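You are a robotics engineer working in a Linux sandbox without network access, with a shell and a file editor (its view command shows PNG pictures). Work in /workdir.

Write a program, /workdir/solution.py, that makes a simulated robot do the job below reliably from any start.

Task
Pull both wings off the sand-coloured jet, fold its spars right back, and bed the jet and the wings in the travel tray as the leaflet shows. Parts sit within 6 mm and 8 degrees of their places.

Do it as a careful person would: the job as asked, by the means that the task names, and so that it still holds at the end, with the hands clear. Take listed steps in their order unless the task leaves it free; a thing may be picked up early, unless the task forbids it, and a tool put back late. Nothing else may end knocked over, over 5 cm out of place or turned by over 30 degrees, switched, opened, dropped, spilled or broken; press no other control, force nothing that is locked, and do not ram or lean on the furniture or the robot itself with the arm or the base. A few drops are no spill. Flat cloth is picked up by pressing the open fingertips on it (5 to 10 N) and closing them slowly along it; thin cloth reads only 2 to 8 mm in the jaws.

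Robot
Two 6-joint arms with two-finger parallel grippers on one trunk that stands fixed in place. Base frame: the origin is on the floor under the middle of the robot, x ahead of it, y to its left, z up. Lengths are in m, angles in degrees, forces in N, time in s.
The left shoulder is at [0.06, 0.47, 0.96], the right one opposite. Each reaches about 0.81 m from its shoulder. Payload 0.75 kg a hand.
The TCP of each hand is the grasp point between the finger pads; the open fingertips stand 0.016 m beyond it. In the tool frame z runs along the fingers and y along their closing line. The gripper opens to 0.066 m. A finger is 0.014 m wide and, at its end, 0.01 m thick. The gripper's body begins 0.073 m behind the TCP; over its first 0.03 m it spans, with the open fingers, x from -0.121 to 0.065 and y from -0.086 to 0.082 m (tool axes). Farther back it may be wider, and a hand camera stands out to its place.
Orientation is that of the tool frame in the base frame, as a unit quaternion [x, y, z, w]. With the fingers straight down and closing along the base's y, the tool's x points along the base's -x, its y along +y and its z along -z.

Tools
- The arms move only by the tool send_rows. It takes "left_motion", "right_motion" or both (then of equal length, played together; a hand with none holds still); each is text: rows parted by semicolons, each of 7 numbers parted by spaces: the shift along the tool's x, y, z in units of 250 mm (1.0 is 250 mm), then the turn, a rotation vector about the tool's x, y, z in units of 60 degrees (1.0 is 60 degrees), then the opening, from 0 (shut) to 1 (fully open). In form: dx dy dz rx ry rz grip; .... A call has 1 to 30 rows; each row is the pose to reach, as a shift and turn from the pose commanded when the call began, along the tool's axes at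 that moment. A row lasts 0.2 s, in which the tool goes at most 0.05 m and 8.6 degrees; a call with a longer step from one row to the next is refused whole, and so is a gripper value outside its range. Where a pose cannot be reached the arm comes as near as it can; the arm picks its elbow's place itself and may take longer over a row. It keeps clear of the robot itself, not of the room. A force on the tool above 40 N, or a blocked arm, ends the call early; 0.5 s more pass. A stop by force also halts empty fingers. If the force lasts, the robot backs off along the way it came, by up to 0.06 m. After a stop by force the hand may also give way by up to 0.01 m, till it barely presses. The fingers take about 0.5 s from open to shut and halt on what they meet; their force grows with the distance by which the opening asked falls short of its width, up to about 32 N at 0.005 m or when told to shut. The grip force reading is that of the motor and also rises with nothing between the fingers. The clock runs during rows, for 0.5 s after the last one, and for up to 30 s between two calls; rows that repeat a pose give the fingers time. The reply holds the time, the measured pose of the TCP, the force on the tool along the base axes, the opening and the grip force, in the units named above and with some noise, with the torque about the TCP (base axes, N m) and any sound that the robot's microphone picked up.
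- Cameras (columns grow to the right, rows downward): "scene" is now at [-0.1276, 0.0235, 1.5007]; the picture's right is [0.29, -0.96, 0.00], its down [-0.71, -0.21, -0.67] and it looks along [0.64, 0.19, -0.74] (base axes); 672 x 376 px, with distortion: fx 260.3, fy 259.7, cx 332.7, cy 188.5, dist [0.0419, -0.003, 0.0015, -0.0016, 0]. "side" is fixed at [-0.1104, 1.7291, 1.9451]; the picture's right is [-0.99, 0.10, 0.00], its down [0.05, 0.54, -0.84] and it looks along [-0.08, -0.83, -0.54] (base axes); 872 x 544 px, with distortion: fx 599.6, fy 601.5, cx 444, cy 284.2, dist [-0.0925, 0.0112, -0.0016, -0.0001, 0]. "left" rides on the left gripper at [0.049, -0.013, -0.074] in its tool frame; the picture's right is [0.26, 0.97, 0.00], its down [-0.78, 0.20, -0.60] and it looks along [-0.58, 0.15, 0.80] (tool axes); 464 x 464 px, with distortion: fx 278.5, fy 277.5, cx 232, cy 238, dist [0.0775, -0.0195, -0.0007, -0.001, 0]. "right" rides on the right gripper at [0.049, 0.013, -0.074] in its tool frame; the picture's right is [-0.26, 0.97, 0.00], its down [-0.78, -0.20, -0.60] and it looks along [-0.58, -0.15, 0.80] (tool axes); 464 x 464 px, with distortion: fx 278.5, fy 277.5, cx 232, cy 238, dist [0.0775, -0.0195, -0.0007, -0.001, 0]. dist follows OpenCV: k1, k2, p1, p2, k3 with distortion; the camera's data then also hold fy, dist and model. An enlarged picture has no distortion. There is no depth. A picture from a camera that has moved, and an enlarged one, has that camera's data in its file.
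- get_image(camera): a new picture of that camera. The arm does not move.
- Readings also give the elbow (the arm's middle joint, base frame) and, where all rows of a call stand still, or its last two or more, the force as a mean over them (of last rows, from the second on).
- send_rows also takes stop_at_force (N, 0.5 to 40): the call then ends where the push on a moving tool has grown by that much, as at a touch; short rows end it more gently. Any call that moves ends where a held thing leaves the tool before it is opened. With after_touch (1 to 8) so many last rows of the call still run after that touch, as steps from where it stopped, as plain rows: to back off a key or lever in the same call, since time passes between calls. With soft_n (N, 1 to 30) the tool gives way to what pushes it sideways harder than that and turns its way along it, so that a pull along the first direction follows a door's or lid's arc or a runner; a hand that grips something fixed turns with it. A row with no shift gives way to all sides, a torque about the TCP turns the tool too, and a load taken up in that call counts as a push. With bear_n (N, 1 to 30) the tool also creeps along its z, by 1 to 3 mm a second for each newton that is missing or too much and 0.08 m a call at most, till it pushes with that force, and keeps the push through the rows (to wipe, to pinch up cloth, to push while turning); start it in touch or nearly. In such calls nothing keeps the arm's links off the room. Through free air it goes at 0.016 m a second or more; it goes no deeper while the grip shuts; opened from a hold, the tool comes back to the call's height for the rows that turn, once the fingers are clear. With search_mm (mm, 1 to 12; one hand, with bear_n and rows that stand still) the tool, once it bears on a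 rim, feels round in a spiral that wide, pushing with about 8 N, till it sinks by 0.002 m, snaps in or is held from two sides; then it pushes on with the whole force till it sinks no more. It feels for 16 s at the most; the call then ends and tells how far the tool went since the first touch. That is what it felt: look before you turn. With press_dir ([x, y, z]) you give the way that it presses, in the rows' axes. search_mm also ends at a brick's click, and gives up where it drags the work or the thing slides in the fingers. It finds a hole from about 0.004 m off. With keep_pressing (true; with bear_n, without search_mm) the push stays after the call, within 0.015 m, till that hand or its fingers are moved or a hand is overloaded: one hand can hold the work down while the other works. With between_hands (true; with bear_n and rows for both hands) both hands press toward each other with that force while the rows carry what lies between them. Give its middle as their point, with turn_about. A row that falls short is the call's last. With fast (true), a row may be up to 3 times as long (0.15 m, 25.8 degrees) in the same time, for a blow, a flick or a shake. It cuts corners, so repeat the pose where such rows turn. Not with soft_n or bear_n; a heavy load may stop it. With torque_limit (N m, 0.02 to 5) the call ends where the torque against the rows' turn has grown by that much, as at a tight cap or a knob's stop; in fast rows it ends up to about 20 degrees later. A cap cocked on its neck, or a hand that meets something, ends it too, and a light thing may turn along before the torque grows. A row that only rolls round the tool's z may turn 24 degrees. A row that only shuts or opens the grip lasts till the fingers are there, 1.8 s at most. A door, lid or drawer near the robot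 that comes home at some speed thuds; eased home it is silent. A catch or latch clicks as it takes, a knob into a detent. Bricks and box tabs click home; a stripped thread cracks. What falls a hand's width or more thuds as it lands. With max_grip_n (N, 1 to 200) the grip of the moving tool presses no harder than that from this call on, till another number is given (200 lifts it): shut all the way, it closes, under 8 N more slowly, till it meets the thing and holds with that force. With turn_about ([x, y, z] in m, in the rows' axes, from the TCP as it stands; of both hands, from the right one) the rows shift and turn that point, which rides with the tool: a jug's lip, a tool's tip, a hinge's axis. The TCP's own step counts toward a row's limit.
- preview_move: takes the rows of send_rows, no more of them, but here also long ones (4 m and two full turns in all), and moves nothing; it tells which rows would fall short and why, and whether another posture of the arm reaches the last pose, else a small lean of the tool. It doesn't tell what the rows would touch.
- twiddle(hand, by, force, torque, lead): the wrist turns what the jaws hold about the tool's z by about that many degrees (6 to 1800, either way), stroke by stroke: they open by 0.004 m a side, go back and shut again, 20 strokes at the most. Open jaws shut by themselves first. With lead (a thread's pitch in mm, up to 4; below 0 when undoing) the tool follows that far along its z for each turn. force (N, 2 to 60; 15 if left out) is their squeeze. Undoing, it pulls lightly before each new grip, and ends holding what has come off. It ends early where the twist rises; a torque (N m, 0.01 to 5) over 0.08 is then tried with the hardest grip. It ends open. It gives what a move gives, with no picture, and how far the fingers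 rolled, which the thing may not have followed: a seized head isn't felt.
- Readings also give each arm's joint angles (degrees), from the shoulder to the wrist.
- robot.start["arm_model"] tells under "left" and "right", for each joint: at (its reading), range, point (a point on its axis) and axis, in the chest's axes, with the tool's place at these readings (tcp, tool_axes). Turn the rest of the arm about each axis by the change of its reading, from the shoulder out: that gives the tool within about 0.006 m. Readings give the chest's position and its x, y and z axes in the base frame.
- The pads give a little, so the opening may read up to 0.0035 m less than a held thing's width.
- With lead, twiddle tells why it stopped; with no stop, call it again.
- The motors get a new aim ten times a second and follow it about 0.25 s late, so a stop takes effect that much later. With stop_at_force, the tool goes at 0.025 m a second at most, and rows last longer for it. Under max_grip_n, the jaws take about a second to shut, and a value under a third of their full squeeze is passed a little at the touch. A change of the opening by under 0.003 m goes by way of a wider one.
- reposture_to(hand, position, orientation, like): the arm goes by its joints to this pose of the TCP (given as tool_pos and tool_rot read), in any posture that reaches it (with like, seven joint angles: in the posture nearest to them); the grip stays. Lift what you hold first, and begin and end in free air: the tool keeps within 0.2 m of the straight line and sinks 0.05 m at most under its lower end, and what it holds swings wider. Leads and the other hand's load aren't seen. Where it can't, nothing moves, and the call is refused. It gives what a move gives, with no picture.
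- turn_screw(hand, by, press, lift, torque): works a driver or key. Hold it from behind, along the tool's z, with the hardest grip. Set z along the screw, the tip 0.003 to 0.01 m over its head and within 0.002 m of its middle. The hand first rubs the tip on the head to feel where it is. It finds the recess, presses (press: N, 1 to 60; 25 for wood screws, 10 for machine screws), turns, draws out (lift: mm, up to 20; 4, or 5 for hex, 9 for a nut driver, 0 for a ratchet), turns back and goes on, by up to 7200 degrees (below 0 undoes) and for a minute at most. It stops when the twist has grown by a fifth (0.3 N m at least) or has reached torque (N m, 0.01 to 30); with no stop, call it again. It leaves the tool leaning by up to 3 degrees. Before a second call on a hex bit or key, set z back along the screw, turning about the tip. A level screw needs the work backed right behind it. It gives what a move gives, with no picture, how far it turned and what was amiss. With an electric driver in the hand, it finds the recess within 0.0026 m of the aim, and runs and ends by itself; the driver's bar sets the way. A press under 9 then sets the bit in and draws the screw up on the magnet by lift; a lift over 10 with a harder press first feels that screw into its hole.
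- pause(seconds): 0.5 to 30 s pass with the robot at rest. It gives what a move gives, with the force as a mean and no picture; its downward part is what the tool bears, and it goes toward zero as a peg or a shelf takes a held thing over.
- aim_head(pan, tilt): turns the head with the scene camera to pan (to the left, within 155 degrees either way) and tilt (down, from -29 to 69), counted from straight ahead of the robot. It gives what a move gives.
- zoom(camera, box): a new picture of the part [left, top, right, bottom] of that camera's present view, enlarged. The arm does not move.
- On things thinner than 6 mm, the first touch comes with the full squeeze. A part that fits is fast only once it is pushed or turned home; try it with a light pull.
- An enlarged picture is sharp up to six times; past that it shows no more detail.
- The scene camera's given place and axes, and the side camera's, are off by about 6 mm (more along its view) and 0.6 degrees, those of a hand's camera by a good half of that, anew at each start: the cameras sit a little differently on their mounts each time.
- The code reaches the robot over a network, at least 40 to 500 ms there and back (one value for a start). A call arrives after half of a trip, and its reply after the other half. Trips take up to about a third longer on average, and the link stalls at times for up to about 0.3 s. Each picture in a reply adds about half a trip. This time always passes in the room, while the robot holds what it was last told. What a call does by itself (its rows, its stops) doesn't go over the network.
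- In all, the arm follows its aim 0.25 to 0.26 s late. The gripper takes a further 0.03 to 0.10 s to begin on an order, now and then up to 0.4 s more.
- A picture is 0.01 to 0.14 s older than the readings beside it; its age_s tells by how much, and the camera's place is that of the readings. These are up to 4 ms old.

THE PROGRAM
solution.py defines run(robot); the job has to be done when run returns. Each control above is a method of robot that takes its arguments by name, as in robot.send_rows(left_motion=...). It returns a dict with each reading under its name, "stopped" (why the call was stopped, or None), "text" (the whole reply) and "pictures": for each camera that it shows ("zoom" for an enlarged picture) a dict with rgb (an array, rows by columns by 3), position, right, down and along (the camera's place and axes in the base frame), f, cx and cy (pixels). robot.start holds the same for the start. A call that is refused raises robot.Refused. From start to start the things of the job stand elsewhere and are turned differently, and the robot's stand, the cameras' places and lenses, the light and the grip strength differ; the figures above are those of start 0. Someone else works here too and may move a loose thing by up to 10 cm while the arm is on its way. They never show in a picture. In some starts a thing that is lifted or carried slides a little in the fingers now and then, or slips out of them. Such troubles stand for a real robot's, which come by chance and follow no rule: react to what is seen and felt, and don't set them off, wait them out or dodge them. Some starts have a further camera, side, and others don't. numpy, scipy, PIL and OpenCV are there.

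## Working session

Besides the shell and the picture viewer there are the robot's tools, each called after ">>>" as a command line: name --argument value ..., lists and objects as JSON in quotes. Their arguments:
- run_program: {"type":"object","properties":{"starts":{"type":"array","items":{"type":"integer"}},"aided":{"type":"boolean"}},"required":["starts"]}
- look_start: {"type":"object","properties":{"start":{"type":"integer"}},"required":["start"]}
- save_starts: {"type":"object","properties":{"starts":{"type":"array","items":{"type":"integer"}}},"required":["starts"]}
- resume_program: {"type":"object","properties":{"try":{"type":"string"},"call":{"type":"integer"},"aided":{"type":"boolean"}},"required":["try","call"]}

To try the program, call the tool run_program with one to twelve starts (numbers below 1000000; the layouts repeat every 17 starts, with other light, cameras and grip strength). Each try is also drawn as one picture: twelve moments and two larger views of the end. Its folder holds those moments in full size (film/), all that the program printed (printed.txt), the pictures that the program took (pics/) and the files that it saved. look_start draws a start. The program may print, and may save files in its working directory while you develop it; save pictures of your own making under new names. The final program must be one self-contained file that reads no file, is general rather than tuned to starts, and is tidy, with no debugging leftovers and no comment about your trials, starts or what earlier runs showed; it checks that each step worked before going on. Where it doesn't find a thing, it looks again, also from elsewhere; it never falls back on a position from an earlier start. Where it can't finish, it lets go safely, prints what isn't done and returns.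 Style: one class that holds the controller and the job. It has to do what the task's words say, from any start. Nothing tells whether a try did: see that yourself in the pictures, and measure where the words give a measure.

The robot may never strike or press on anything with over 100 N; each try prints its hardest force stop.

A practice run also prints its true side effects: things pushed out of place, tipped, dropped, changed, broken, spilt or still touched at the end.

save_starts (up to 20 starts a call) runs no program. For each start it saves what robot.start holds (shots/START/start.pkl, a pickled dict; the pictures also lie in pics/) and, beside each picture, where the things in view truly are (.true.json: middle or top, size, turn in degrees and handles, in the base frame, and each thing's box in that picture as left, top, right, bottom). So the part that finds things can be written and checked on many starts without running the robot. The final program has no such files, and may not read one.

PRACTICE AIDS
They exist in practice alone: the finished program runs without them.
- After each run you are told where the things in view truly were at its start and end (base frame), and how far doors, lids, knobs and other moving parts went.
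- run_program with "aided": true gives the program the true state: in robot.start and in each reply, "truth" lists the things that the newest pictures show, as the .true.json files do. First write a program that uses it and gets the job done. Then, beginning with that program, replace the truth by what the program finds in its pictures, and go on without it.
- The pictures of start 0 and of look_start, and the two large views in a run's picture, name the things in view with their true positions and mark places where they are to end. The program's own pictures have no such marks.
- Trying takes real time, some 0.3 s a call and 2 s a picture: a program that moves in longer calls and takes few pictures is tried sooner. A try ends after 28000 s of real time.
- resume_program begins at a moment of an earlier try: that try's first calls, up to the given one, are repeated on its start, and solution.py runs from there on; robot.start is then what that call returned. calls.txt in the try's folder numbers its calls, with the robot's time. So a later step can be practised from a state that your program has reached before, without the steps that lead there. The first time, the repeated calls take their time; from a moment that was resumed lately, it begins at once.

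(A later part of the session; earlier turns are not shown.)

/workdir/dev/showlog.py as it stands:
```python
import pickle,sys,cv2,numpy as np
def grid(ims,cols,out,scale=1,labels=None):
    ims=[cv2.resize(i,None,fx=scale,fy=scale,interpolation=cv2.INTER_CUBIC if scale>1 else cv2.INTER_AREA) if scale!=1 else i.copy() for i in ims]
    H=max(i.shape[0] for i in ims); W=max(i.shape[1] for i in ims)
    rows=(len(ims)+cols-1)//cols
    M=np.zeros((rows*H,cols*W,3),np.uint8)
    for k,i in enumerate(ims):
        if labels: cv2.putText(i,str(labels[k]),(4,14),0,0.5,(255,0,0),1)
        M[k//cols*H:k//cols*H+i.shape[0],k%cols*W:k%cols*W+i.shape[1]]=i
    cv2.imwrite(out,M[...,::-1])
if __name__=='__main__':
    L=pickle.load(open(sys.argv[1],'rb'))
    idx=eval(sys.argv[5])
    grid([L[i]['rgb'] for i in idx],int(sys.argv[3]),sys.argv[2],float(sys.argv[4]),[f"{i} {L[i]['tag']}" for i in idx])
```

```bash
cd /workdir; cat src/70_plan.py
```

```text
    # ------------------------------------------------------------ planning

    def strain(self, arm, poses):
        """What it costs an arm to take these poses: more near its limits, endless beyond them."""
        joints = self.joints_for(arm, poses)
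        room = np.minimum(joints - JOINT_LOW, JOINT_HIGH - joints)
        return np.where(room > 0, 1.5 * np.clip(1 - room / 25, 0, 1) ** 2, np.inf).sum(-1)

    def overhang(self, arm, poses):
        """What it costs an arm to bear the jet's weight far out from its shoulder."""
        reach = np.linalg.norm(poses[:, :2, 3] - (self.base @ arm.shoulder)[:2, 3], axis=1)
        return np.clip((reach - 640) / 20, 0, None) ** 2

    def obstacles(self, *without):
        """Points on the things."""
        return np.vstack([skin_of(*screen) for screen in self.screens(*without)])

    def crowding(self, arm, poses, opening, obstacles):
        """What it costs a hand to pass these poses: more near things, endless where it touches."""
        solids, points = hand_solids(arm.side, round(opening)), hand_points(arm.side, round(opening))
        body, room = np.vstack([each.corners for each in solids[2:]]), np.inf
        for pose in poses:
            x, _, z = place(arm.shoulder @ forward(self.joints_for(arm, pose)), points).T
            near = obstacles[np.abs(obstacles - pose[:3, 3]).max(1) < 220]
            room = min(room, clearance(pose, solids[:2], near), clearance(pose, solids[2:], near) - 3,
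                       place(pose, body)[:, 2].min() - 10, np.maximum(x - STAND_FRONT, z - STAND_TOP).min(),
                       self.leeway(place(pose, points)).min() - 5)
            if room < 0.5:
                return np.inf
        return max(0.0, 7 - room) / 3

    def leeway(self, points):
        """How far points stay from the leaflet, the wall and the robot's stand."""
        x, _, z = np.moveaxis(place(inverse(self.base), points), -1, 0)
        return np.min([depth(LEAFLET_SPACE, points), points[..., 1] - WALL,
                       np.maximum(x - STAND_FRONT, z - STAND_TOP)], axis=0)

    def tip_height(self, pose, opening):
        tips = fingertips(pose, opening)
        return (tips[:, 2] - self.ground(tips)).min()

    def free_spots(self, thing):
        """The poses on the mat at which a thing can be set down clear of the others."""
        if thing is self.jet:
            poses, probes = spots_on_mat(WHEELS, 0), corners_of(thing)
            scale, margin = (1, 1, 1), 14
        else:
            feet = place(handed(thing.side), [(-35, -30, 0), (-25, 35, 0), (20, -30, 0), (20, 15, 0)])
            poses = spots_on_mat(feet, WING_ON_MAT)
            probes = place(handed(thing.side), [*WING_FACE[::12], *[(x, y, 0) for x, y in WING]])
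            scale, margin = (1, 1, 0.7), 18
        others = np.vstack([self.obstacles(thing, *self.wings_on_jet() * (thing is self.jet)),
                            skin_of(self.tray.pose, TRAY_SPACE)])
        tree = cKDTree(np.unique(np.round(others * scale / 4), axis=0) * 4)
        probes = spread_over(poses, probes)
        free = np.isinf(tree.query(probes * scale, distance_upper_bound=margin)[0])
        return poses[(free & (self.leeway(probes) > margin)).all(1)]

    def stops(self, thing):
        """The free spots that lie between the arms."""
        spots = self.free_spots(thing)
        x, y, _ = place(inverse(self.base), spots[:, :3, 3]).T
        return spots[np.hypot(x - 60, np.abs(y) + 470) < (820 if thing is self.jet else 690)]

    def grips_for(self, thing):
        if thing is self.jet:
            return fin_grips()
        if any(arm.load is thing for arm in self.arms):
            return wing_grips(thing.side, 1, WING_ON_MAT, STATIONS)
        height, ground = thing.pose[2, 3], self.ground(thing.pose[:3, 3])
        grips = wing_grips(thing.side, np.sign(thing.pose[2, 2]), max(WING_ON_MAT, height - ground),
                           STATIONS + (36, 50) * bool(height > TRAY_RIM))
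        narrow = [changed(grip, opening=grip.width + 8, cost=grip.cost + 2) for grip in grips]
        return grips + narrow * bool(ground > 0)

    def plan(self, thing, goals, wishes=0.0, stops=(), grips=None, arms=None, avoid=NOWHERE):
        """The first leg, as (arm, grip, pose), of the cheapest way to bring a thing to one of some
        goals, each with its cost. On the way it may be set down at stops and taken up anew."""
        held = [(arm, changed(arm.grip, pose=inverse(arm.hold))) for arm in self.arms if arm.load is thing]
        options = held + list(product(arms or self.arms, grips or self.grips_for(thing)))
        poses = np.array([thing.pose, *goals, *stops])
        final = np.r_[np.inf, wishes + np.zeros(len(goals)), np.full(len(stops), np.inf)]
        cost = np.array([self.strain(arm, poses @ grip.pose)
                         + self.strain(arm, shift(z=35) @ poses @ grip.pose) / 2
                         + self.overhang(arm, poses @ grip.pose) * (thing is self.jet)
                         + grip.cost / 2 + self.failures[arm.name, grip.key] for arm, grip in options])
        cost[[self.tip_height(thing.pose @ grip.pose, grip.opening) < -5 for _, grip in options], 0] = np.inf
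        if held:
            cost[:, 0] = np.r_[0, np.full(len(options) - 1, np.inf)]
        obstacles, unchecked = np.vstack([self.obstacles(thing), avoid]), np.ones(cost.shape, bool)
        unchecked[0, 0] = not held
        for _ in range(MOST_CHAINS):
            chain = cheapest_chain(cost, final)
            if not chain:
                break
            cost += 0.003 * unchecked
            fresh = [link for link in chain if unchecked[link]]
            for option, spot in fresh:
                arm, grip = options[option]
                opening = grip.width + 7 if spot == chain[-1][1] else grip.opening
                extra = self.crowding(arm, way_in(poses[spot] @ grip.pose), opening, obstacles)
                alike = (np.abs(poses[:, :3] - poses[spot, :3]) < (0.5, 0.5, 0.5, 50)).all((1, 2))
                cost[option, 1:] += 0.3 * (min(extra, 1) * alike * unchecked[option])[1:] * (spot > 0)
                cost[option, spot] += extra
                unchecked[option, spot] = False
            if fresh:
                continue
            for (option, start), (_, end) in zip(chain[::2], chain[1::2]):
                arm, grip = options[option]
                if thing is self.jet and not self.jet_path(arm, grip.pose, *poses[[start, end]]):
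                    cost[option, [start, end]] += (0.1, np.inf) if start == 0 else (np.inf, 0.3)
                    break
            else:
                return *options[chain[0][0]], poses[chain[1][1]]
        raise NoWay(f"no way was found to move the {thing.name}")

    def jet_path(self, arm, grip, start, goal):
        """Poses that take the jet low and level from above its start to above its goal, or None."""
        low = all(self.ground(place(pose, WHEELS)).max() <= 0 for pose in (start, goal))
        start, goal = (shift(z=(22 if low else 48) - pose[2, 3]) @ levelled(pose) for pose in (start, goal))
        short = (heading(goal) - heading(start) + 180) % 360 - 180
        touching = [wing for wing in self.wings.values()
                    if clearance(self.jet.pose, self.jet.solids, skin_of(wing.pose, wing.solids)) < 5]
        obstacles = self.obstacles(self.jet, *touching)
        for swing, back in product((short, short - np.copysign(360, short)), (0, WRIST)):
            pivot = shift(*place(grip, (0, 0, -back)))
            step = np.r_[gap(start @ pivot, goal @ pivot)[:3], 0, 0, swing]
            count = int(max(np.linalg.norm(step[:3]) / 30, abs(swing) / 6)) + 1
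            path = np.array([nudge(start @ pivot, step * k / count) @ inverse(pivot) for k in range(count + 1)])
            if (abs(swing) < 200 and np.isfinite(self.strain(arm, path @ grip)).all()
                    and np.abs(np.diff(self.joints_for(arm, path @ grip), axis=0)).max() < 25
                    and self.leeway(spread_over(path, corners_of(self.jet))).min() > 10
                    and all(clearance(pose, self.jet.solids, obstacles) > 5 for pose in path[1::2])
                    and np.isfinite(self.crowding(arm, path[1::2] @ grip, 2, obstacles))):
                return list(path)
        return None

    def wings_on_jet(self):
        """The wings that the jet bears, the highest first."""
        def borne(wing):
            skin = skin_of(wing.pose, wing.solids)
            skin = skin[skin[:, 2] > self.jet.pose[2, 3] + 28]
            return len(skin) and clearance(self.jet.pose, self.jet.solids, skin - 3 * UP) < 4

        return sorted(filter(borne, self.wings.values()), key=lambda wing: -wing.pose[2, 3])

    def aloft(self, wing):
        corners = place(wing.pose, corners_of(wing))
        return (corners[:, 2] - self.ground(corners)).min() > 8

    def on_spar(self, wing):
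        spars = self.jet.solids[len(JET_SOLIDS):]
        return clearance(self.jet.pose, spars, skin_of(wing.pose, wing.solids)) < -0.5

    def jammed(self, wing):
        return self.on_spar(wing) and not wing.level

    def ways_off(self, wing):
        """The poses to which a wing can be drawn off the jet, and how much it rubs on the way.
        From a spar it comes off along its span."""
        jet, skin = self.jet, skin_of(wing.pose, wing.solids)[::3]
        ways = [UP] + [slanted(bearing, angle) for bearing in range(0, 360, 20) for angle in (50, 87)]
        if self.on_spar(wing):
            ways = [unit((wing.pose @ handed(wing.side) @ turn("z", -WING_SWEEP))[:3, 0] * (1, 1, 0))]
        rooms = np.array([[clearance(jet.pose, jet.solids, skin + way * step) for step in range(4, 140, 4)]
                          for way in ways])
        rubbing = np.clip(3 - rooms, 0, None).sum(1)
        best = [k for k in rubbing.argsort()[:10] if rubbing[k] < rubbing.min() + 8]
        return ([shift(*ways[k] * (4 * (rooms[k] < 5).sum() + 14)) @ wing.pose for k in best],
                rubbing[best] / 3)

    def other(self, arm):
        return self.left if arm is self.right else self.right

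    def team_up(self, wing, task):
        """An arm and its grip on a fin, best the one by a wing, and the plan that the task makes for
        the other arm, which has to avoid the first one's hand and the room under its forearm."""
        jet, obstacles = self.jet, self.obstacles(self.jet)
        options = [(self.strain(arm, jet.pose @ grip.pose) + grip.cost + self.failures[arm.name, grip.key]
                    + (grip.key[1] != wing.side), arm, grip) for arm, grip in product(self.arms, fin_grips())]
        for margin, (cost, holder, hold) in product((32, 15), sorted(options, key=lambda option: option[0])):
            tool = jet.pose @ hold.pose
            if np.isinf(cost) or np.isinf(self.crowding(holder, way_in(tool), hold.opening, obstacles)):
                continue
            forearm = np.linspace(place(tool, (0, 0, -WRIST)), (self.base @ holder.shoulder)[:3, 3], 40)
            hand = place(tool, hand_points(holder.side, round(hold.opening)))
            avoid = np.vstack([hand + step for step in margin / 10 * JOLTS[:, :3]]
                              + [forearm * (1, 1, part) for part in np.linspace(0, 1.2, 12)])
            with suppress(NoWay):
                return holder, hold, task(arms=[self.other(holder)], avoid=avoid)
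        raise NoWay("the hands cannot both get at the jet")

    def ease(self, arm, thing, grips, spots):
        """For each of some spots of the jet, what it costs an arm to take the jet there by the
        easiest of some grips, or to take a wing on it and draw it off."""
        ends = [thing.pose] + ([] if thing is self.jet else self.ways_off(thing)[0][:1])
        obstacles, least = self.obstacles(thing), np.full(len(spots), np.inf)
        for grip in grips:
            hand = hand_solids(arm.side, round(grip.opening))
            room = min(clearance(tool, hand, obstacles) for tool in way_in(thing.pose @ grip.pose))
            if room > 1.5:
                strain = sum(self.strain(arm, spots @ (inverse(self.jet.pose) @ end @ grip.pose)) for end in ends)
                least = np.minimum(least, strain + grip.cost / 2 + max(0, 7 - room) / 3)
        return least

    def finger_path(self, points, fronts, obstacles, arms=None, avoid=NOWHERE):
        """An arm, and the poses in which its shut fingers touch some points in turn: with their
        side, from the given fronts, or with their tips where the fronts are None."""
        finger, best = skin_of(np.eye(4), hand_solids(1, 0)[:2]), (np.inf, None, None)
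        obstacles = np.vstack([obstacles, avoid])
        for arm, angle, spin in product(arms or self.arms, (0, 12, 24, 34, 42, 50), range(0, 360, 30)):
            upright = tool_at(np.zeros(3), -slanted(self.bearing(arm, points[0]), angle), slanted(spin, 90))
            skin = place(upright, finger)
            if fronts is None:
                tips = points - skin[skin[:, 2].argmin()] * (0.5, 0.5, 1)
            else:
                side = skin[np.abs(skin[:, 2] - 7) < 3]
                tips = points - 7 * UP - (side @ fronts.T).min(0)[:, None] * fronts
            path = [shift(*tip) @ upright for tip in tips]
            cost = (angle / 30) ** 2 + self.strain(arm, np.array([*path, shift(z=40) @ path[0]])).max()
            if cost < best[0]:
                cost += self.crowding(arm, path[::2], 0, obstacles)
                best = min(best, (cost, arm, path), key=lambda choice: choice[0])
        if best[1] is None:
            raise NoWay("the fingers cannot get there")
        return best[1:]

    def bearing(self, arm, point):
        """The direction from a point to an arm's shoulder."""
        x, y, _ = (self.base @ arm.shoulder)[:3, 3] - point
        return np.degrees(np.arctan2(y, x))

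    def meeting(self, giver, taker):
        """Where, low over the mat, a held wing can pass to the other hand, and that hand's grip."""
        def effort(arm, tools):
            lowest = spread_over(tools, hand_points(arm.side, 66)[:64])[..., 2].min(1)
            return (self.strain(arm, tools) + self.strain(arm, tools @ shift(z=-70))
                    + np.where(lowest > 20, 0, np.inf))

        wing, obstacles, hold = giver.load, self.obstacles(giver.load), inverse(giver.hold)
        poses = np.array([shift(x, y, z) @ turn("z", swivel) @ turn("x", tilt + giver.side * 90) @ turn("z", spin)
                          for x, y, z, swivel, tilt, spin in
                          product((-80, -10), (70, 140), (90, 130, 180), (-25, 0, 25), (-25, 0, 25), range(0, 360, 30))])
        given = (effort(giver, poses @ hold) + poses[:, 2, 3] / 40
                 + np.abs(self.joints_for(giver, poses @ hold)[:, 5]) / 200)
        poses, given = poses[np.isfinite(given)], given[np.isfinite(given)]
        giving = skin_of(hold, hand_solids(giver.side, round(self.width(giver))))
        choices = []
        for grip in wing_grips(wing.side, 1, 5, STATIONS, (0, 10, 18, 25, 33)):
            room = clearance(grip.pose, hand_solids(taker.side, round(grip.opening)), giving)
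            cost = (given + effort(taker, poses @ grip.pose) + grip.cost + max(0, 18 - room) / 4
                    + self.failures[taker.name, grip.key])
            choices += [(cost[k], poses[k], grip) for k in cost.argsort()[:20] if room > 6 and cost[k] < np.inf]
        for _, pose, grip in sorted(choices, key=lambda choice: choice[0]):
            if clearance(pose, wing.solids, obstacles) > 15 and not any(
                    self.crowding(arm, [tool, tool @ shift(z=-70)], FULL_OPENING, obstacles)
                    for arm, tool in ((giver, pose @ hold), (taker, pose @ grip.pose))):
                return pose, grip
        raise NoWay(f"the {wing.name} cannot be handed over")
```

```bash
cd /workdir; cat src/80_skills.py src/90_job.py
```

```text
    # ------------------------------------------------------------ handling

    def pick(self, arm, thing, grip):
        """Take a thing by a grip, and look at it twice on the way in."""
        def target(back=0.0):
            return thing.pose @ grip.pose @ shift(z=-back)

        arm.opening, arm.grip = grip.opening, grip
        self.travel(arm, target(80))
        self.follow(arm, thing)
        self.settle(arm, target(35), within=3, tries=2, pace=20)
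        self.follow(arm, thing)
        self.settle(arm, target(12), within=1.5, tries=4)
        if self.tip_height(target(), grip.opening) < 1.5:
            self.move(arm, target(), shift(z=-5) @ target(), pace=4)
        else:
            self.settle(arm, target(), within=1.2, tries=4, pace=5)
        self.close_on(arm, thing, grip)

    def close_on(self, arm, thing, grip):
        self.set_jaws(arm, 0, max_grip_n=grip.force)
        if abs(self.width(arm) - grip.width) > max(1.4, 0.17 * grip.width):
            raise Trouble(f"the fingers missed the {thing.name}")
        arm.load, arm.grip, arm.hold = thing, grip, inverse(self.tool(arm)) @ thing.pose

    def release(self, arm, back=45.0):
        """Open just enough, and draw the hand back."""
        if arm.load is not None:
            arm.load.pose, arm.load = self.tool(arm) @ arm.hold, None
        self.set_jaws(arm, self.width(arm) + (7 if self.width(arm) > 15 else 20))
        self.move(arm, arm.goal @ shift(z=-12), pace=5)
        self.move(arm, arm.goal @ shift(z=12 - back), pace=15)

    def holding(self, arm, pose, height=0.0):
        """The tool's pose that brings what it holds to a pose, or some height above it."""
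        return shift(z=height) @ pose @ inverse(arm.hold)

    def lift(self, arm, height):
        self.move(arm, shift(z=height) @ self.tool(arm), pace=6)
        self.follow(arm, arm.load)

    def carry(self, arm, pose):
        """Take the held wing to a pose, as low as there is room for it and the hand."""
        solids = hand_solids(arm.side, round(self.width(arm))) + carried(arm.hold, arm.load.solids)
        corners, obstacles = np.vstack([each.corners for each in solids]), self.obstacles(arm.load)

        def room(tool):
            return min(clearance(tool, solids, obstacles), place(tool, corners)[:, 2].min())

        goal = self.holding(arm, pose)
        needed = min(18, room(self.tool(arm)) - 1, room(goal) - 1)
        for height in (60, 80, 110, 150, 200):
            if min(map(room, self.route(arm, goal, height))) > needed:
                break
        self.travel(arm, goal, height, pace=30)

    def hover(self, arm, goal, height, within):
        """Bring the held thing over its goal, by sight, till none of it is off to the side."""
        thing = arm.load
        for _ in range(5):
            self.settle(arm, self.holding(arm, goal, height), within=0.6 * within, tries=8)
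            self.follow(arm, thing)
            miss = place(thing.pose, corners_of(thing)) - place(goal, corners_of(thing))
            if np.abs(miss[:, :2]).max() < within:
                break

    def set_wing_down(self, arm, goal):
        """Carry the held wing to a spot on the mat or to its bed, and let go."""
        wing = arm.load
        self.carry(arm, shift(z=35) @ goal)
        self.follow(arm, wing)
        if self.ground(goal[:3, 3]) > 0:
            goal = self.follow_tray() @ goal
            self.hover(arm, goal, max(0, 30 - goal[2, 3]), 1.0)
            self.settle(arm, self.holding(arm, goal, 1), within=0.8, tries=5, pace=3)
        else:
            self.settle(arm, self.holding(arm, goal, 12), within=3, tries=2)
            height = max(0.5, -self.tip_height(self.holding(arm, goal), self.width(arm)))
            self.settle(arm, self.holding(arm, goal, height), within=2, tries=2, pace=4)
        self.release(arm)
        self.follow(arm, wing, with_scene=True, doubt=4)

    def set_jet_down(self, arm, goal):
        """Carry the held jet low and level to a spot on the mat or to its bed, and let go."""
        jet, bedding = self.jet, self.ground(goal[:3, 3]) > 0
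        path = self.jet_path(arm, inverse(arm.hold), jet.pose, goal)
        if path is None:
            raise Trouble("there is no room to carry the jet")
        riders = [(wing, inverse(jet.pose)) for wing in self.wings_on_jet() if self.aloft(wing)]
        self.lift(arm, min(20, path[0][2, 3] - jet.pose[2, 3]))
        if self.settle(arm, self.holding(arm, path[0]), within=4, tries=3) > 12:
            raise Trouble("the arm does not lift the jet")
        for first in range(1, len(path), 6):
            self.follow(arm, jet)
            self.move(arm, *[self.holding(arm, pose) for pose in path[first:first + 6]], pace=11)
        self.follow(arm, jet)
        if bedding:
            goal = self.follow_tray() @ goal
            self.hover(arm, goal, 14, 1.5)
        self.settle(arm, self.holding(arm, goal, 3), within=1.5, tries=3, pace=4)
        self.move(arm, self.holding(arm, goal, -1), pace=3)
        self.release(arm, 60)
        for wing, seat in riders:
            wing.pose = jet.pose @ seat @ wing.pose

    def deliver(self, thing, goals, wishes=0.0, stops=()):
        """Do the next leg of a thing's way: take it unless it is held, carry it, set it down."""
        arm, grip, goal = self.plan(thing, goals, wishes, stops)
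        self.clear_the_way(arm)
        if arm.load is not thing:
            self.pick(arm, thing, grip)
            if thing is not self.jet:
                self.lift(arm, 30)
        if thing is self.jet:
            self.set_jet_down(arm, goal)
        else:
            self.set_wing_down(arm, goal)

    def clear_the_way(self, arm):
        if self.other(arm).load is None:
            self.park(self.other(arm))

    def take_off(self, wing):
        """Pull a wing off the jet with one hand, bit by bit, and lay it aside."""
        arm, grip, goal = self.plan(wing, *self.ways_off(wing))
        jet, clear = self.jet, place(inverse(self.jet.pose), goal[:3, 3])
        self.clear_the_way(arm)
        self.pick(arm, wing, grip)
        self.follow(arm, wing)
        for most in (40, 60, 60, 60):
            start, way = self.tool(arm), place(jet.pose, clear) - wing.pose[:3, 3]
            if np.linalg.norm(way) < 9:
                break
            seat = place(inverse(jet.pose), wing.pose[:3, 3])
            self.move(arm, shift(*way * min(1, most / np.linalg.norm(way))) @ start, pace=5)
            if self.follow_jet(arm, seat) > 0.7:
                self.tight[wing.side] = True
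                self.move(arm, start, pace=5)
                raise Trouble(f"the {wing.name} sits tight")
            self.follow(arm, wing)
        self.lift(arm, 25)
        self.lay_aside(wing)

    def hold_jet(self, holder, hold, wing):
        """Take the jet by a fin where it stands. Gives how this has moved the wing on it."""
        before, seat = wing.pose, inverse(self.jet.pose) @ wing.pose
        self.clear_the_way(holder)
        self.pick(holder, self.jet, hold)
        self.follow(holder, self.jet)
        wing.pose = self.jet.pose @ seat
        return wing.pose @ inverse(before)

    def let_jet_go(self, holder):
        holder.goal = self.tool(holder)
        self.release(holder, 60)

    def work_loose(self, wing):
        """Pull a tight wing off while the other hand holds the jet. The arms are soft: the farther
        their commands part, the harder they pull."""
        holder, hold, (arm, grip, goal) = self.team_up(wing, partial(self.plan, wing, *self.ways_off(wing)))
        way = goal[:3, 3] - wing.pose[:3, 3]
        self.hold_jet(holder, hold, wing)
        self.pick(arm, wing, grip)
        self.follow(arm, wing)
        start, stand = self.tool(arm), self.tool(holder)
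        self.move(arm, shift(*way) @ start, pace=4)
        for back in (0, 25, 50):
            self.move(holder, shift(*-back * unit(way) * (1, 1, 0)) @ stand, pace=4)
            self.wait(1 + back / 5)
            self.follow(holder, self.jet)
            self.follow(arm, wing)
            if clearance(self.jet.pose, self.jet.solids, skin_of(wing.pose, wing.solids)) > 2:
                break
        else:
            self.move(holder, stand, pace=6)
            self.move(arm, start, pace=6)
            raise Trouble(f"the {wing.name} did not come off")
        self.let_jet_go(holder)
        self.lift(arm, 25)
        self.lay_aside(wing)

    def pry(self, wing):
        """Ease a wing that is jammed on a spar: while one hand holds the jet, the other one's shut
        fingers lean on the wing's tip from behind till it swings forward."""
        seat, steps = wing.pose @ handed(wing.side), np.linspace(-14, 82, 9)
        ahead = unit(seat[:3, 1] * (1, 1, 0))
        points = place(seat, (48, -32, -5)) + np.outer(steps, ahead + UP / 12)
        holder, hold, (arm, path) = self.team_up(wing, partial(
            self.finger_path, points, np.tile(-ahead, (len(steps), 1)),
            np.vstack([self.obstacles(self.jet, wing), skin_of(self.jet.pose, JET_SOLIDS)])))
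        path = self.reach_with_fingers(arm, wing, self.hold_jet(holder, hold, wing) @ np.array(path))
        self.settle(arm, path[0], within=1.5, tries=3, pace=5)
        self.move(arm, *path[1:], pace=3)
        for _ in range(8):
            if apart(self.tool(arm), path[-1])[0] > 28:
                self.wait(6)
        back = shift(*-15 * ahead) @ self.tool(arm)
        self.move(arm, back, back @ shift(z=-60), pace=8)
        self.let_jet_go(holder)
        self.tight[wing.side] = False

    def lay_aside(self, wing):
        """Lay a wing on the mat, away from the room that the jet needs next to the tray."""
        spots = self.free_spots(wing)
        if wing.pose[2, 2] < 0:
            spots = spots @ turn("x", 180)
        self.deliver(wing, spots, (400 - spots[:, 1, 3]) / 100 + np.abs(spots[:, 0, 3] + 60) / 100)

    def bring_jet_nearer(self, wing):
        """Set the jet where the left hand can pull a wing off it with ease."""
        spots = self.free_spots(self.jet)
        self.shift_jet(spots, self.ease(self.left, wing, self.grips_for(wing), spots))

    def bring_jet_between(self, wing):
        """Set the jet where the left hand gets at a wing on it while the right one holds a fin.
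        That arm holds firmest when the jet's tail points at its shoulder."""
        spots = self.free_spots(self.jet)
        radial = unit((spots[:, :3, 3] - (self.base @ self.right.shoulder)[:3, 3]) * (1, 1, 0))
        askew = np.degrees(np.arccos((spots[:, :3, 1] * radial).sum(1).clip(-1, 1)))
        self.shift_jet(spots, self.ease(self.left, wing, self.grips_for(wing), spots)
                       + self.ease(self.right, self.jet, fin_grips(), spots) + (askew / 20) ** 2)

    def centre(self, jet):
        """Set the jet where the fingers get at both its spars."""
        spots = self.free_spots(jet)
        self.shift_jet(spots, np.linalg.norm(spots[:, :2, 3] - JET_AT_HAND, axis=1) / 30)

    def shift_jet(self, spots, ease):
        """Take the jet to an easy spot nearby, keeping the wings on it away from the table's edge."""
        seats = place(inverse(self.jet.pose), [thing.pose[:3, 3] for thing in (self.jet, *self.wings_on_jet())])
        risk = np.clip(TABLE_EDGE + 130 - spread_over(spots, seats)[..., 0].min(1), 0, None) / 2
        moves = np.array([apart(self.jet.pose, spot) @ (0.01, 0.02) for spot in spots])
        self.deliver(self.jet, spots, 3 * ease + moves + risk)

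    def fold(self, side):
        """Push a spar back with the shut fingers."""
        jet = self.jet
        spars = np.array([jet.pose @ spar_frame(side, angle) for angle in
                          np.linspace(jet.spars[side] - 12, SPAR_FOLD + 9 + 3 * self.folds[side], 9)])
        arm, path = self.finger_path(spread_over(spars, [SPAR_TOUCH])[:, 0], spars[:, :3, :3] @ SPAR_FRONT,
                                     np.vstack([self.obstacles(jet), skin_of(jet.pose, JET_SOLIDS)]))
        path = self.reach_with_fingers(arm, jet, path)
        self.settle(arm, path[0], within=1.5, tries=3, pace=5)
        self.folds[side] += 1
        self.move(arm, *path[1:], pace=4)
        self.move(arm, path[-2], path[-2] @ shift(z=-60), pace=10)

    def reach_with_fingers(self, arm, thing, path):
        """Bring the shut fingers over the start of a path. Gives the path as the thing is seen."""
        self.clear_the_way(arm)
        before, arm.opening = thing.pose, FULL_OPENING
        self.travel(arm, path[0] @ shift(z=-70))
        self.follow(arm, thing)
        self.set_jaws(arm, 0)
        path = [thing.pose @ inverse(before) @ pose for pose in path]
        self.settle(arm, shift(z=18) @ path[0], within=2, tries=3)
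        return path

    def drag(self, thing):
        """Slide a thing that cannot be gripped to an easier place, with the fingertips on it."""
        if thing is self.jet:
            easy, points = JET_AT_HAND, place(thing.pose, JET_TOP)
        else:
            easy, points = WING_AT_HAND, place(thing.pose @ handed(thing.side), WING_TOP) + 3 * UP
        obstacles, own = self.obstacles(thing), skin_of(thing.pose, thing.solids)

        def ease(way):
            rooms = np.array([clearance(shift(*part * way) @ thing.pose, thing.solids, obstacles)
                              for part in np.linspace(0.2, 1, 5)])
            return 3 * rooms.mean() + 30 * min(0, rooms.min()) - np.linalg.norm(thing.pose[:2, 3] + way[:2] - easy)

        way = max((length * slanted(bearing, 90) for length, bearing in product((20, 60), range(0, 360, 15))), key=ease)
        for point in sorted(points, key=lambda point: -point @ way):
            with suppress(NoWay):
                arm, path = self.finger_path(point + np.outer(np.linspace(0, 1, 5), way), None, obstacles,
                                             avoid=own[own[:, 2] > point[2] + 15])
                path = self.reach_with_fingers(arm, thing, path)
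                self.move(arm, path[0], shift(z=-9) @ path[0], pace=4)
                self.move(arm, *[shift(z=-9) @ pose for pose in path], pace=4, stop_at_force=16)
                self.move(arm, path[-1] @ shift(z=-50), pace=10)
                return
        raise NoWay(f"the {thing.name} is out of reach")

    def turn_over(self, wing):
        """Turn an upside-down wing over by passing it from one hand to the other."""
        grips = wing_grips(wing.side, -1, WING_ON_MAT, [22])
        giver, grip, _ = self.plan(wing, [shift(z=30) @ wing.pose], grips=grips)
        taker = self.other(giver)
        self.clear_the_way(giver)
        self.pick(giver, wing, grip)
        self.move(giver, shift(z=30) @ self.tool(giver), pace=6)
        with suppress(Trouble):
            self.follow(giver, wing)
        pose, grip = self.meeting(giver, taker)
        self.carry(giver, pose)
        taker.opening, taker.grip = grip.opening, grip
        wing.pose = self.tool(giver) @ giver.hold
        self.travel(taker, wing.pose @ grip.pose @ shift(z=-80), height=220)
        for back in (40, 15, 0):
            self.follow(taker, wing, doubt=8 if back == 40 else 3)
            self.settle(taker, wing.pose @ grip.pose @ shift(z=-back), within=1.5, tries=4)
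        self.close_on(taker, wing, grip)
        self.release(giver, 70)
        self.park(giver)
        self.follow(taker, wing)
        self.stow(wing)

    def beds(self, thing):
        """A thing's place in the tray, and its cost. Where the hand has no room, a wing may be let
        go at the height of the pegs, or a little aslant."""
        if thing is self.jet:
            return [self.tray.pose @ JET_BED], 0.0
        bed, ways = self.tray.pose @ WING_BEDS[thing.side], list(product((0, 4, 7), (0, -4, 4, -8, 8)))
        return ([bed @ shift(z=height + 0.3 * abs(roll)) @ turn("x", roll) for height, roll in ways],
                np.array([0.6 * height + 0.7 * abs(roll) for height, roll in ways]))

    # ------------------------------------------------------------ the job

    def bedded(self, thing, slack=1.0):
        if thing is None:
            return False
        distance, angle = apart(self.beds(thing)[0][0], thing.pose)
        return distance < 4 * slack and angle < (2.5 if thing is self.jet else 5) * slack

    def unfolded(self):
        return [side for side in SIDES if self.jet.spars[side] < SPAR_FOLD - 0.6 - 0.7 * self.folds[side]]

    def undone(self):
        """What is left to do, in words."""
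        if self.jet is None:
            return ["the jet was not found"]
        return ([f"the {SIDES[side]} spar is not folded" for side in self.unfolded()]
                + ["the jet is not in its bed"] * (not self.bedded(self.jet))
                + [f"the {name} wing is not in its bed" for side, name in SIDES.items()
                   if not self.bedded(self.wings.get(side))])

    def next_steps(self):
        """The steps that may come next, the best first, each with what it is done to."""
        if self.jet is None or 0 < self.searches < 3:
            return []
        borne = self.wings_on_jet()
        aloft = list(filter(self.aloft, borne))
        tight = [wing for wing in aloft if self.tight.get(wing.side, self.jammed(wing))]
        loose = sorted((wing for wing in self.wings.values() if not self.bedded(wing)),
                       key=lambda wing: (-round(wing.pose[2, 3] / 5), wing.pose[1, 3]))
        steps = [(self.take_off, wing) for wing in borne if not any(wing is other for other in tight)]
        if aloft:
            return (steps + [(self.pry if self.jammed(wing) else self.work_loose, wing) for wing in tight]
                    + list(product([self.bring_jet_between, self.take_off], tight))
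                    + list(product([self.bring_jet_nearer, self.drag], (wing for _, wing in steps if self.aloft(wing)))))
        if self.unfolded():
            return steps + list(product([self.fold], self.unfolded())) + [(self.centre, self.jet), (self.drag, self.jet)]
        if not self.bedded(self.jet):
            return steps + [(self.stow, self.jet), *product([self.lay_aside], loose), (self.drag, self.jet)]
        return ([(self.stow if wing.pose[2, 2] > 0 else self.turn_over, wing) for wing in loose]
                + list(product([self.lay_aside], (wing for wing in loose if not wing.level)))
                + list(product([self.drag], loose)))

    def stow(self, thing):
        self.deliver(thing, *self.beds(thing), self.stops(thing))

    def take_step(self):
        """Do the first of the next steps that can be done, unless it has had more than its share
        of tries. Tells whether there was one."""
        steps = {(step.__name__, getattr(thing, "name", thing)): partial(step, thing)
                 for step, thing in self.next_steps()}
        for key in sorted(steps, key=lambda key: self.tries[key] // PATIENCE.get(key[0], 1)):
            self.tries[key] += 1
            try:
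                steps[key]()
                return True
            except NoWay:
                self.tries[key] -= 1
                if any(arm.load for arm in self.arms):
                    raise
        return False

    def put_down(self, arm):
        """Lower what a hand holds till it rests on whatever is under it."""
        thing = arm.load
        skin = skin_of(arm.goal @ arm.hold, thing.solids)[::3]
        drop, most = 0, min((skin[:, 2] - self.ground(skin)).min(), self.tip_height(arm.goal, self.width(arm)))
        while drop < min(most, 400) - 2 and all(clearance(pose, solids, skin - drop * UP) > 3
                                                for pose, solids in self.screens(thing)):
            drop += 2
        self.move(arm, shift(z=-drop) @ arm.goal, pace=6, stop_at_force=12)

    def recover(self):
        """After a step that failed, put down what is still held, let go and draw back."""
        for arm in self.arms:
            if arm.parked:
                continue
            if arm.grip is not None:
                self.failures[arm.name, arm.grip.key] += 1
            arm.goal = self.tool(arm)
            if arm.load is not None and self.width(arm) > 0.5 * arm.grip.width:
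                with suppress(Trouble):
                    self.put_down(arm)
            with suppress(Trouble):
                self.release(arm)
            arm.load = None

    def work(self):
        """Look and do the next step, till the job is seen to be done or no step is left."""
        undone, views, idle = ["the board was not made out"], None, 0
        for steps_left in reversed(range(MOST_STEPS + 1)):
            try:
                views = self.start_up() if views is None else []
                self.survey(views)
                undone = self.undone()
                if not undone or not steps_left or idle == len(LOOKOUTS):
                    break
                idle = 0 if self.take_step() else idle + 1
            except (Trouble, self.robot.Refused) as trouble:
                print(f"A step failed: {trouble}.")
                self.recover()
        for arm in self.arms:
            self.park(arm)
        print(f"Not done: {'; '.join(undone)}." if undone else
              "Done: the spars are folded, and the jet and both wings are in the tray.")


def run(robot):
    JetPacker(robot).work()
```

```bash
cd /workdir; cat top.sh res.sh resume.sh; ./top.sh 048_start48 150 | head -70; cat dev/lib.py | head -120
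```

```text
#!/bin/sh
# top.sh RUN : the steps and troubles of a run
grep -E "^\[ *[0-9]+ +[0-9]+s\] [A-Z_]+ |!!|HALT" runs/$1/res.txt | grep -v "SURVEY\|halted" | sed 's/  */ /g; s/starboard/stbd/g; s/; the commanded pose.*//; s/stopped in row//; s/ [0-9]*s\]/]/; s/hand out of reach, approached as far as the arm can/OOR/' | cut -c1-${2:-110} | tr '\n' ' '; echo
#!/bin/sh
# ./res.sh RUN FROM TO [width]: the trace without views and settles
awk -v a=${2:-0} -v b=${3:-99999} '{n=$0; sub(/^\[ */,"",n); n=n+0; if(n>=a&&n<=b) print}' /workdir/runs/$1/res.txt | grep -v " view " | grep -v settle | grep -v "= tray" | sed 's/np.float64//g; s/starboard/stbd/g; s/  */ /g; s/\[ /[/g' | cut -c1-${4:-150}
#!/bin/sh
# ./resume.sh RUN CALL [extra.py]: dev build that goes on from a saved state
cd /workdir; ./build.sh full.py
python3 -c "
import base64,zlib;print('\nCALL=$2\nSTATE=%r'%base64.b64encode(zlib.compress(open('runs/$1/state_$2.pkl','rb').read())).decode())" >> solution.py
[ -n "$3" ] && cat dev/$3 >> solution.py
python3 -c "compile(open('solution.py').read(),'s','exec')"
[136] FOLD -1 [179] FOLD 1 [221] FOLD 1 [261] STOW jet [309] STOW jet [396] FOLD -1 [427] FOLD -1 [457] FOLD 1 [489] STOW stbd wing [530] STOW stbd wing [659] STOW port wing [702] STOW port wing [708] !! Trouble the port wing is not where it should be [733] STOW port wing [818] STOW port wing [829] HALT right [' 2 (right hand): the held thing left the tool [852] DRAG port wing [885] STOW port wing [897] !! Trouble the fingers missed the port wing [921] STOW port wing [930] !! Trouble the fingers missed the port wing [954] STOW port wing [962] HALT right [' 4 (right hand): the held thing left the tool [987] STOW port wing [1040] STOW stbd wing [1040] !! NoWay no way was found to move the stbd wing [1040] LAY_ASIDE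 stbd wing [1040] !! NoWay no way was found to move the stbd wing [1040] DRAG stbd wing [1044] !! Trouble the stbd wing is not where it should be [1069] STOW stbd wing [1075] !! Trouble the stbd wing is not where it should be [1097] STOW stbd wing [1097] !! NoWay no way was found to move the stbd wing [1097] LAY_ASIDE stbd wing [1097] !! NoWay no way was found to move the stbd wing [1097] DRAG stbd wing [1128] FOLD -1 [1154] STOW stbd wing [1154] !! NoWay no way was found to move the stbd wing [1154] LAY_ASIDE stbd wing [1154] !! NoWay no way was found to move the stbd wing [1154] LAY_ASIDE port wing [1154] !! NoWay no way was found to move the port wing [1154] DRAG port wing 
import glob,pickle,sys,time,json
for f in sorted(glob.glob('/workdir/src/*.py')): pass
_src=''.join(open(f).read() for f in sorted(glob.glob('/workdir/src/*.py')))
open('/tmp/sol.py','w').write(_src); exec(compile(_src,'/tmp/sol.py','exec'))
np.set_printoptions(precision=2, suppress=True, linewidth=200)
from showlog import grid
def things(t): return {x['name']:x for x in (t if isinstance(t,list) else t['things'])}
def overlay(view,items,S=1,gamma=0.8):
    im=(255*(np.clip(view.rgb,0,255)/255)**gamma).astype(np.uint8)
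    if S!=1: im=cv2.resize(im,None,fx=S,fy=S,interpolation=cv2.INTER_CUBIC)
    for groups,pose,col in items:
        for g in groups:
            for u in project(view,place(pose,g.points)): cv2.circle(im,tuple(np.round(((u+.5)*S-.5)*16).astype(int)),14,col,-1,cv2.LINE_AA,4)
    return im
def make_fake(s,L):
    st=pickle.load(open(f'/workdir/shots/{s}/start.pkl','rb'))
    class R:
        start=st
        def aim_head(self,**k): return L[0]['read']
    class P(JetPacker):
        queue=[]
        def shoot(self,camera,box=None):
            p=L[self.queue.pop(0)]; self.reply=p['read']; return read_view(p)
    return P(R())
def load_log(run): return pickle.load(open(glob.glob(f'/workdir/runs/{run}/log.pkl')[0],'rb'))
def mkview(e):
    v=Record(rgb=e['rgb'].astype(np.float32),screens=[],size=np.array(e['rgb'].shape[1::-1]),pose=e['pose'],focus=e['focus'],middle=e['middle'],bend=e['bend'],tool=e['tool'],cam=e['tag'])
    g=e['gains'].get(e['tag']); develop(v,np.ones(3) if g is None else g)
    if e['tag']=='scene': v.screens=[(T,hand_solids(s,66)) for T,s in zip(e['tools'],(1,-1))]
    else: v.screens=[(e['tool'],hand_solids(1,round(1000*e['read'][e['tag']+'_width']))[:2])]
    return v
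def mkpacker(e,s=4):
    st=pickle.load(open(f'/workdir/shots/{s}/start.pkl','rb')); p=JetPacker(Record(start=st,get_image=lambda camera: st)); T=e['things']
    p.base=shift(*-(np.array(e['truth']['travel board']['centre'])*1e3+[0,0,3])); p.tray=new_tray(T['tray']); p.spars.update(e['spars'])
    if 'jet' in T: p.jet=new_jet(T['jet'],p.spars)
    for side,n in SIDES.items():
        if n+' wing' in T: p.wings[side]=new_wing(side,T[n+' wing'])
    return p
def true_of(e,name):
    t=e['truth'].get('sand-coloured '+name); B=np.array(e['truth']['travel board']['centre'])*1e3+[0,0,3]
    return (np.array(t['centre'])*1e3-B,t['yaw']+90,t['tilt']) if t else None
```

```bash
cd /workdir; cat dev/t46.py; cat dev/t52.py; cat dev/t65.py; cat dev/t66.py; cat dev/full.py
```

```text
from lib import *
run,n0,n1=sys.argv[1],int(sys.argv[2]),int(sys.argv[3])
L=load_log(run); idx=[i for i,e in enumerate(L) if n0<=e['n']<=n1]; print(idx,[L[i]['tag'] for i in idx])
p=mkpacker(L[idx[0]]); views=[mkview(L[i]) for i in idx]
for w in p.wings.values(): print('last',w.name,w.pose[:3,3],heading(w.pose),true_of(L[idx[0]],w.name))
orig=p.weigh_wing
def ww(side,pose,level,views,ev):
    w=orig(side,pose,level,views,ev)
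    if w.worth>0.3 or np.linalg.norm(pose[:3,3]-true_of(L[idx[0]],w.name)[0])<15: print('   ',w.name,level,pose[:3,3],'->',w.pose[:3,3],f'h{heading(w.pose):.0f} t{lean(w.pose):.0f} sc{w.score:.2f} w{w.worth:.2f} mis{p.misfit(w):.1f}')
    return w
p.weigh_wing=ww
for vs in (views[:2],views):
    print('views',len(vs)); p.find_things(vs)
    for w in p.wings.values(): print(w.name,w.pose[:3,3],heading(w.pose),w.score,w.worth)
ims=[overlay(v,[(t.edges,t.pose,c) for t,c in zip((p.jet,*p.wings.values()),((0,255,0),(255,0,0),(0,0,255)))]) for v in views]
grid(([ims[0]]+ims[2:])[:int((sys.argv+[6])[4])],3,'/workdir/v/a.png')
# regression of the finder on all logged surveys:  t52.py run...
from lib import *
import re,os
for run in sys.argv[1:]:
    L=load_log(run); R=open(f'/workdir/runs/{run}/res.txt').read().split('\n'); bad=0; cnt=0
    marks=[(int(re.match(r'\[ *(\d+)',l).group(1)),l) for l in R if re.match(r'\[ *\d+ +\d+s\] (SURVEY| +\= spars)',l)]
    for (n0,a),(n1,b) in zip(marks,marks[1:]):
        if 'SURVEY' not in a or 'spars' not in b: continue
        idx=[i for i,e in enumerate(L) if n0<e['n']<=n1]
        if not idx: continue
        p=mkpacker(L[idx[0]]); last=dict(p.wings); views=[mkview(L[i]) for i in idx]
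        p.find_things(views[:2]); first={s:w.pose for s,w in p.wings.items()}
        if len(views)>2: p.find_things(views,last.values())
        cnt+=1
        for s,n in SIDES.items():
            t=true_of(L[idx[-1]],n+' wing'); w=p.wings.get(s)
            e1=np.linalg.norm(first[s][:3,3]-t[0]) if s in first else -1
            if w is None: print(run,n0,n,'MISSING',t,f'first {e1:.0f}',len(views))
            elif np.linalg.norm(w.pose[:3,3]-t[0])>4 or e1>25 or e1<0: print(run,n0,n,'err',w.pose[:3,3]-t[0],f't{np.degrees(np.arccos(w.pose[2,2])):.0f}/{t[2]} sc{w.score:.2f} w{w.worth:.2f} first {e1:.0f}',len(views))
    print(run,cnt,'surveys',flush=True)
from lib import *
import re
for run in sys.argv[1:]:
    L=load_log(run); R=open(f'/workdir/runs/{run}/res.txt').read().split('\n'); out=[]
    marks=[(int(re.match(r'\[ *(\d+)',l).group(1)),l) for l in R if re.match(r'\[ *\d+ +\d+s\] (SURVEY| +\= spars)',l)]
    for (n0,a),(n1,b) in zip(marks,marks[1:]):
        if 'SURVEY' not in a or 'spars' not in b: continue
        idx=[i for i,e in enumerate(L) if n0<e['n']<=n1]
        p=mkpacker(L[idx[0]]); views=[mkview(L[i]) for i in idx[:2]]
        h,t=p.follow_board(views); out.append((n0,h.score,t.score,*apart(np.eye(4),h.pose),*apart(np.eye(4),t.pose)))
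    o=np.array(out); print(run,'min',o[:,1:3].min(0),'max',o[:,3:].max(0)); 
    for r in o:
        if r[3]>1.2 or r[5]>1.2: print('   ',r)
import t36
from t36 import *
import lib
J=JetPacker
J.deliver=deliver; J.take_off=take_off; J.fold=fold; J.turn_over=turn_over; J.work_loose=work_loose
J.reach_with_fingers=reach; J.move=J.settle=J.wait=J.let_jet_go=lambda *a,**k:0; J.hold_jet=hold_jet
cc=lib.cheapest_chain; hist=[]
class Stop(Exception): pass
def spy(cost,final):
    c=cc(cost,final); hist.append((c,[round(float(cost[l]),1) for l in c],cost.shape))
    if len(hist)>1400: raise Stop
    return c
lib.cheapest_chain=spy
pl=J.plan
def plan(p,*a,**k):
    hist.clear(); t=time.time()
    try: return pl(p,*a,**k)
    except Stop:
        print('LONG',a[0].name,a[0].pose[:3,3],round(time.time()-t),'s'); [print('  ',h) for h in hist[::70]+hist[-4:]]; raise NoWay('long')
    finally:
        if len(hist)>100: print('   iterations',len(hist),round(time.time()-t,1))
J.plan=plan
for s in map(int,sys.argv[1:]):
    p=world(s); p.tight={-1:True} if s%17==15 else {}; print(s)
    for k in range(12):
        if not p.undone(): break
        for st,x in p.next_steps():
            try: st(x); break
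            except NoWay as e: print('    NOWAY',st.__name__,e); p.left.load=p.right.load=None
        else: break

import time, traceback
class Full(Exp):
    def __init__(s, robot):
        s.out=open('res.txt','w'); s.depth=0; s.t0=time.time(); s.lastview=None; super().__init__(robot); s.robot.out=s.out
    def w(s,*a): print(f'[{s.robot.n:3d} {s.reply.get("t",0):5.0f}s]','  '*s.depth+' '.join(str(x) for x in a),file=s.out,flush=True)
    def name_of(s,th): return {'jet':'sand-coloured jet','tray':'travel tray'}.get(th.name,'sand-coloured '+th.name)
    def cmp(s,th):
        if th is None: return 'none'
        b=f'{th.name} {th.pose[:3,3]} h{heading(th.pose):.1f} t{np.degrees(np.arccos(np.clip(th.pose[2,2],-1,1))):.1f}'
        t=s.robot.truth.get(s.name_of(th))
        if not t or 'travel board' not in s.robot.truth: return b
        c=np.array(t['centre'])*1e3-s.B(); mid=place(th.pose,(0,0,50)) if th.name=='jet' else th.pose[:3,3]+(0,0,13.5*(th.name=='tray'))
        return b+f' | err {mid-c} dh{(heading(th.pose)-t["yaw"]-90+180)%360-180:.1f} tt{t["tilt"]}'
    def shoot(s,camera,box=None):
        v=super().shoot(camera,box); v.cam=camera; return v
    def hand_view(s,arm):
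        v=super().hand_view(arm); s.keep(v,arm.name); s.state()
        s.w(f'view {len(s.log)-1} {arm.name} {"ok" if v.sure else "UNSURE"} {v.fit.score:.2f} n{v.fit.support.sum():.0f}',v.fit.step); return v
    def scene_view(s,p):
        v=super().scene_view(p); s.keep(v,'scene'); s.state(); return v
    def state(s):
        s.log[-1]['things']={t.name:t.pose.copy() for t in (s.tray,s.jet,*s.wings.values()) if t is not None}; s.log[-1]['spars']=dict(s.spars); s.log[-1]['gains']=dict(s.gains)
        s.log[-1]['loads']=[a.load and a.load.name for a in s.arms]
    def play(s,arm,aims,**k):
        h=super().play(arm,aims,**k)
        if h: s.w('HALT',arm.name,[l for l in s.reply['text'].split('\n') if 'reach' in l or 'stopped' in l],s.force(arm))
        return h
    def follow(s,arm,thing,*a,**k):
        before=thing.pose
        try: f=super().follow(arm,thing,*a,**k)
        except Trouble: s.w('follow FAILED',s.cmp(thing)); raise
        s.log[-1]['after']=(thing.name,thing.pose.copy())
        s.w(f'follow {f.score:.2f} n{f.support.sum():.0f} step{gap(before,thing.pose)}',s.cmp(thing)); return f
    def follow_jet(s,*a):
        r=super().follow_jet(*a); s.w(f'jet came along {r:.2f}',s.cmp(s.jet)); return r
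    def settle(s,arm,pose,*a,**k):
        n=s.robot.n; d=super().settle(arm,pose,*a,**k); s.w(f'settle {pose[:3,3]} x{s.robot.n-n} miss {gap(pose,s.tool(arm))} F{s.force(arm)}'); return d
    def set_jaws(s,arm,o,**k):
        r=super().set_jaws(arm,o,**k); s.w(f'jaws {o:.1f} -> {r:.1f} gf {s.reply[arm.name+"_gripper_force"]} tool {s.tool(arm)[:3,3]} F{s.force(arm)}'); return r
    def snap(s):
        d={k:v for k,v in vars(s).items() if k not in('robot','reply','log','moves','out','lastview','depth','t0','start_up')}
        d['wide']=Record(**{k:v for k,v in vars(s.wide).items() if k in('pose','focus','middle','bend','size')}); d['truth']=s.robot.truth
        pickle.dump(d,open(f'state_{s.robot.n}.pkl','wb'))
    def take_step(s): s.snap(); return super().take_step()
    def survey(s,*a,**k):
        s.snap(); r=super().survey(*a,**k)
        for th in (s.tray,s.jet,*s.wings.values()): s.w('  =',s.cmp(th),*([f'level{th.level:d} sc{th.score:.2f} w{th.worth:.2f}'] if th is not None and 'wing' in th.name else []))
        s.w('  = spars',s.spars,[s.robot.truth.get(n+' stub spar',{}).get('now') for n in ('port','starboard')],s.undone()); return r
    def plan(s,thing,*a,**k):
        t=time.process_time(); arm,grip,goal=super().plan(thing,*a,**k)
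        s.w(f'plan {thing.name} {arm.name} {grip.key} -> {goal[:3,3]} h{heading(goal):.0f} t{lean(goal):.0f} {time.process_time()-t:.1f}s'); return arm,grip,goal
def _trace(name):
    def f(s,*a,**k):
        d=lambda x: getattr(x,'name',None) or getattr(x,'key',None) or (x if np.ndim(x)==0 else '.')
        s.w(name.upper(),*[d(x) for x in a]); s.depth+=1
        try: return getattr(super(Traced,s),name)(*a,**k)
        except Trouble as e:
            if not hasattr(e,'told'): e.told=1; s.w('!!',type(e).__name__,e)
            raise
        finally: s.depth-=1
    f.__name__=name; return f
class Traced(Full): pass
for _n in TRACED if 'TRACED' in globals() else 'start_up survey calibrate pick release lift hover set_wing_down set_jet_down take_off lay_aside bring_jet_nearer bring_jet_between centre pry hold_jet work_loose fold drag turn_over stow recover push_off nudge_home'.split():
    if hasattr(JetPacker,_n): setattr(Traced,_n,_trace(_n))
def run(robot):
    if 'STATE' in globals():
        import base64,zlib
        e=Traced.__new__(Traced); e.out=open('res.txt','w'); e.depth=0; e.t0=time.time(); e.log=[]; e.moves=[]; e.robot=Spy(robot); e.robot.out=e.out; e.reply=robot.start; e.robot.n=CALL
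        d=pickle.loads(zlib.decompress(base64.b64decode(STATE))); e.robot.truth=d.pop('truth'); e.tight={}; e.searches=0; vars(e).update(d); e.start_up=lambda: []
    else: e=Traced(robot)
    try: (experiment if 'experiment' in globals() else Traced.work)(e)
    except BaseException: traceback.print_exc(file=e.out); raise
    finally: e.w('end; wall %.0f cpu %.0f'%(time.time()-e.t0,time.process_time())); print('calls',e.robot.n,'wall %.0f cpu %.0f'%(time.time()-e.t0,time.process_time())); e.save()
```

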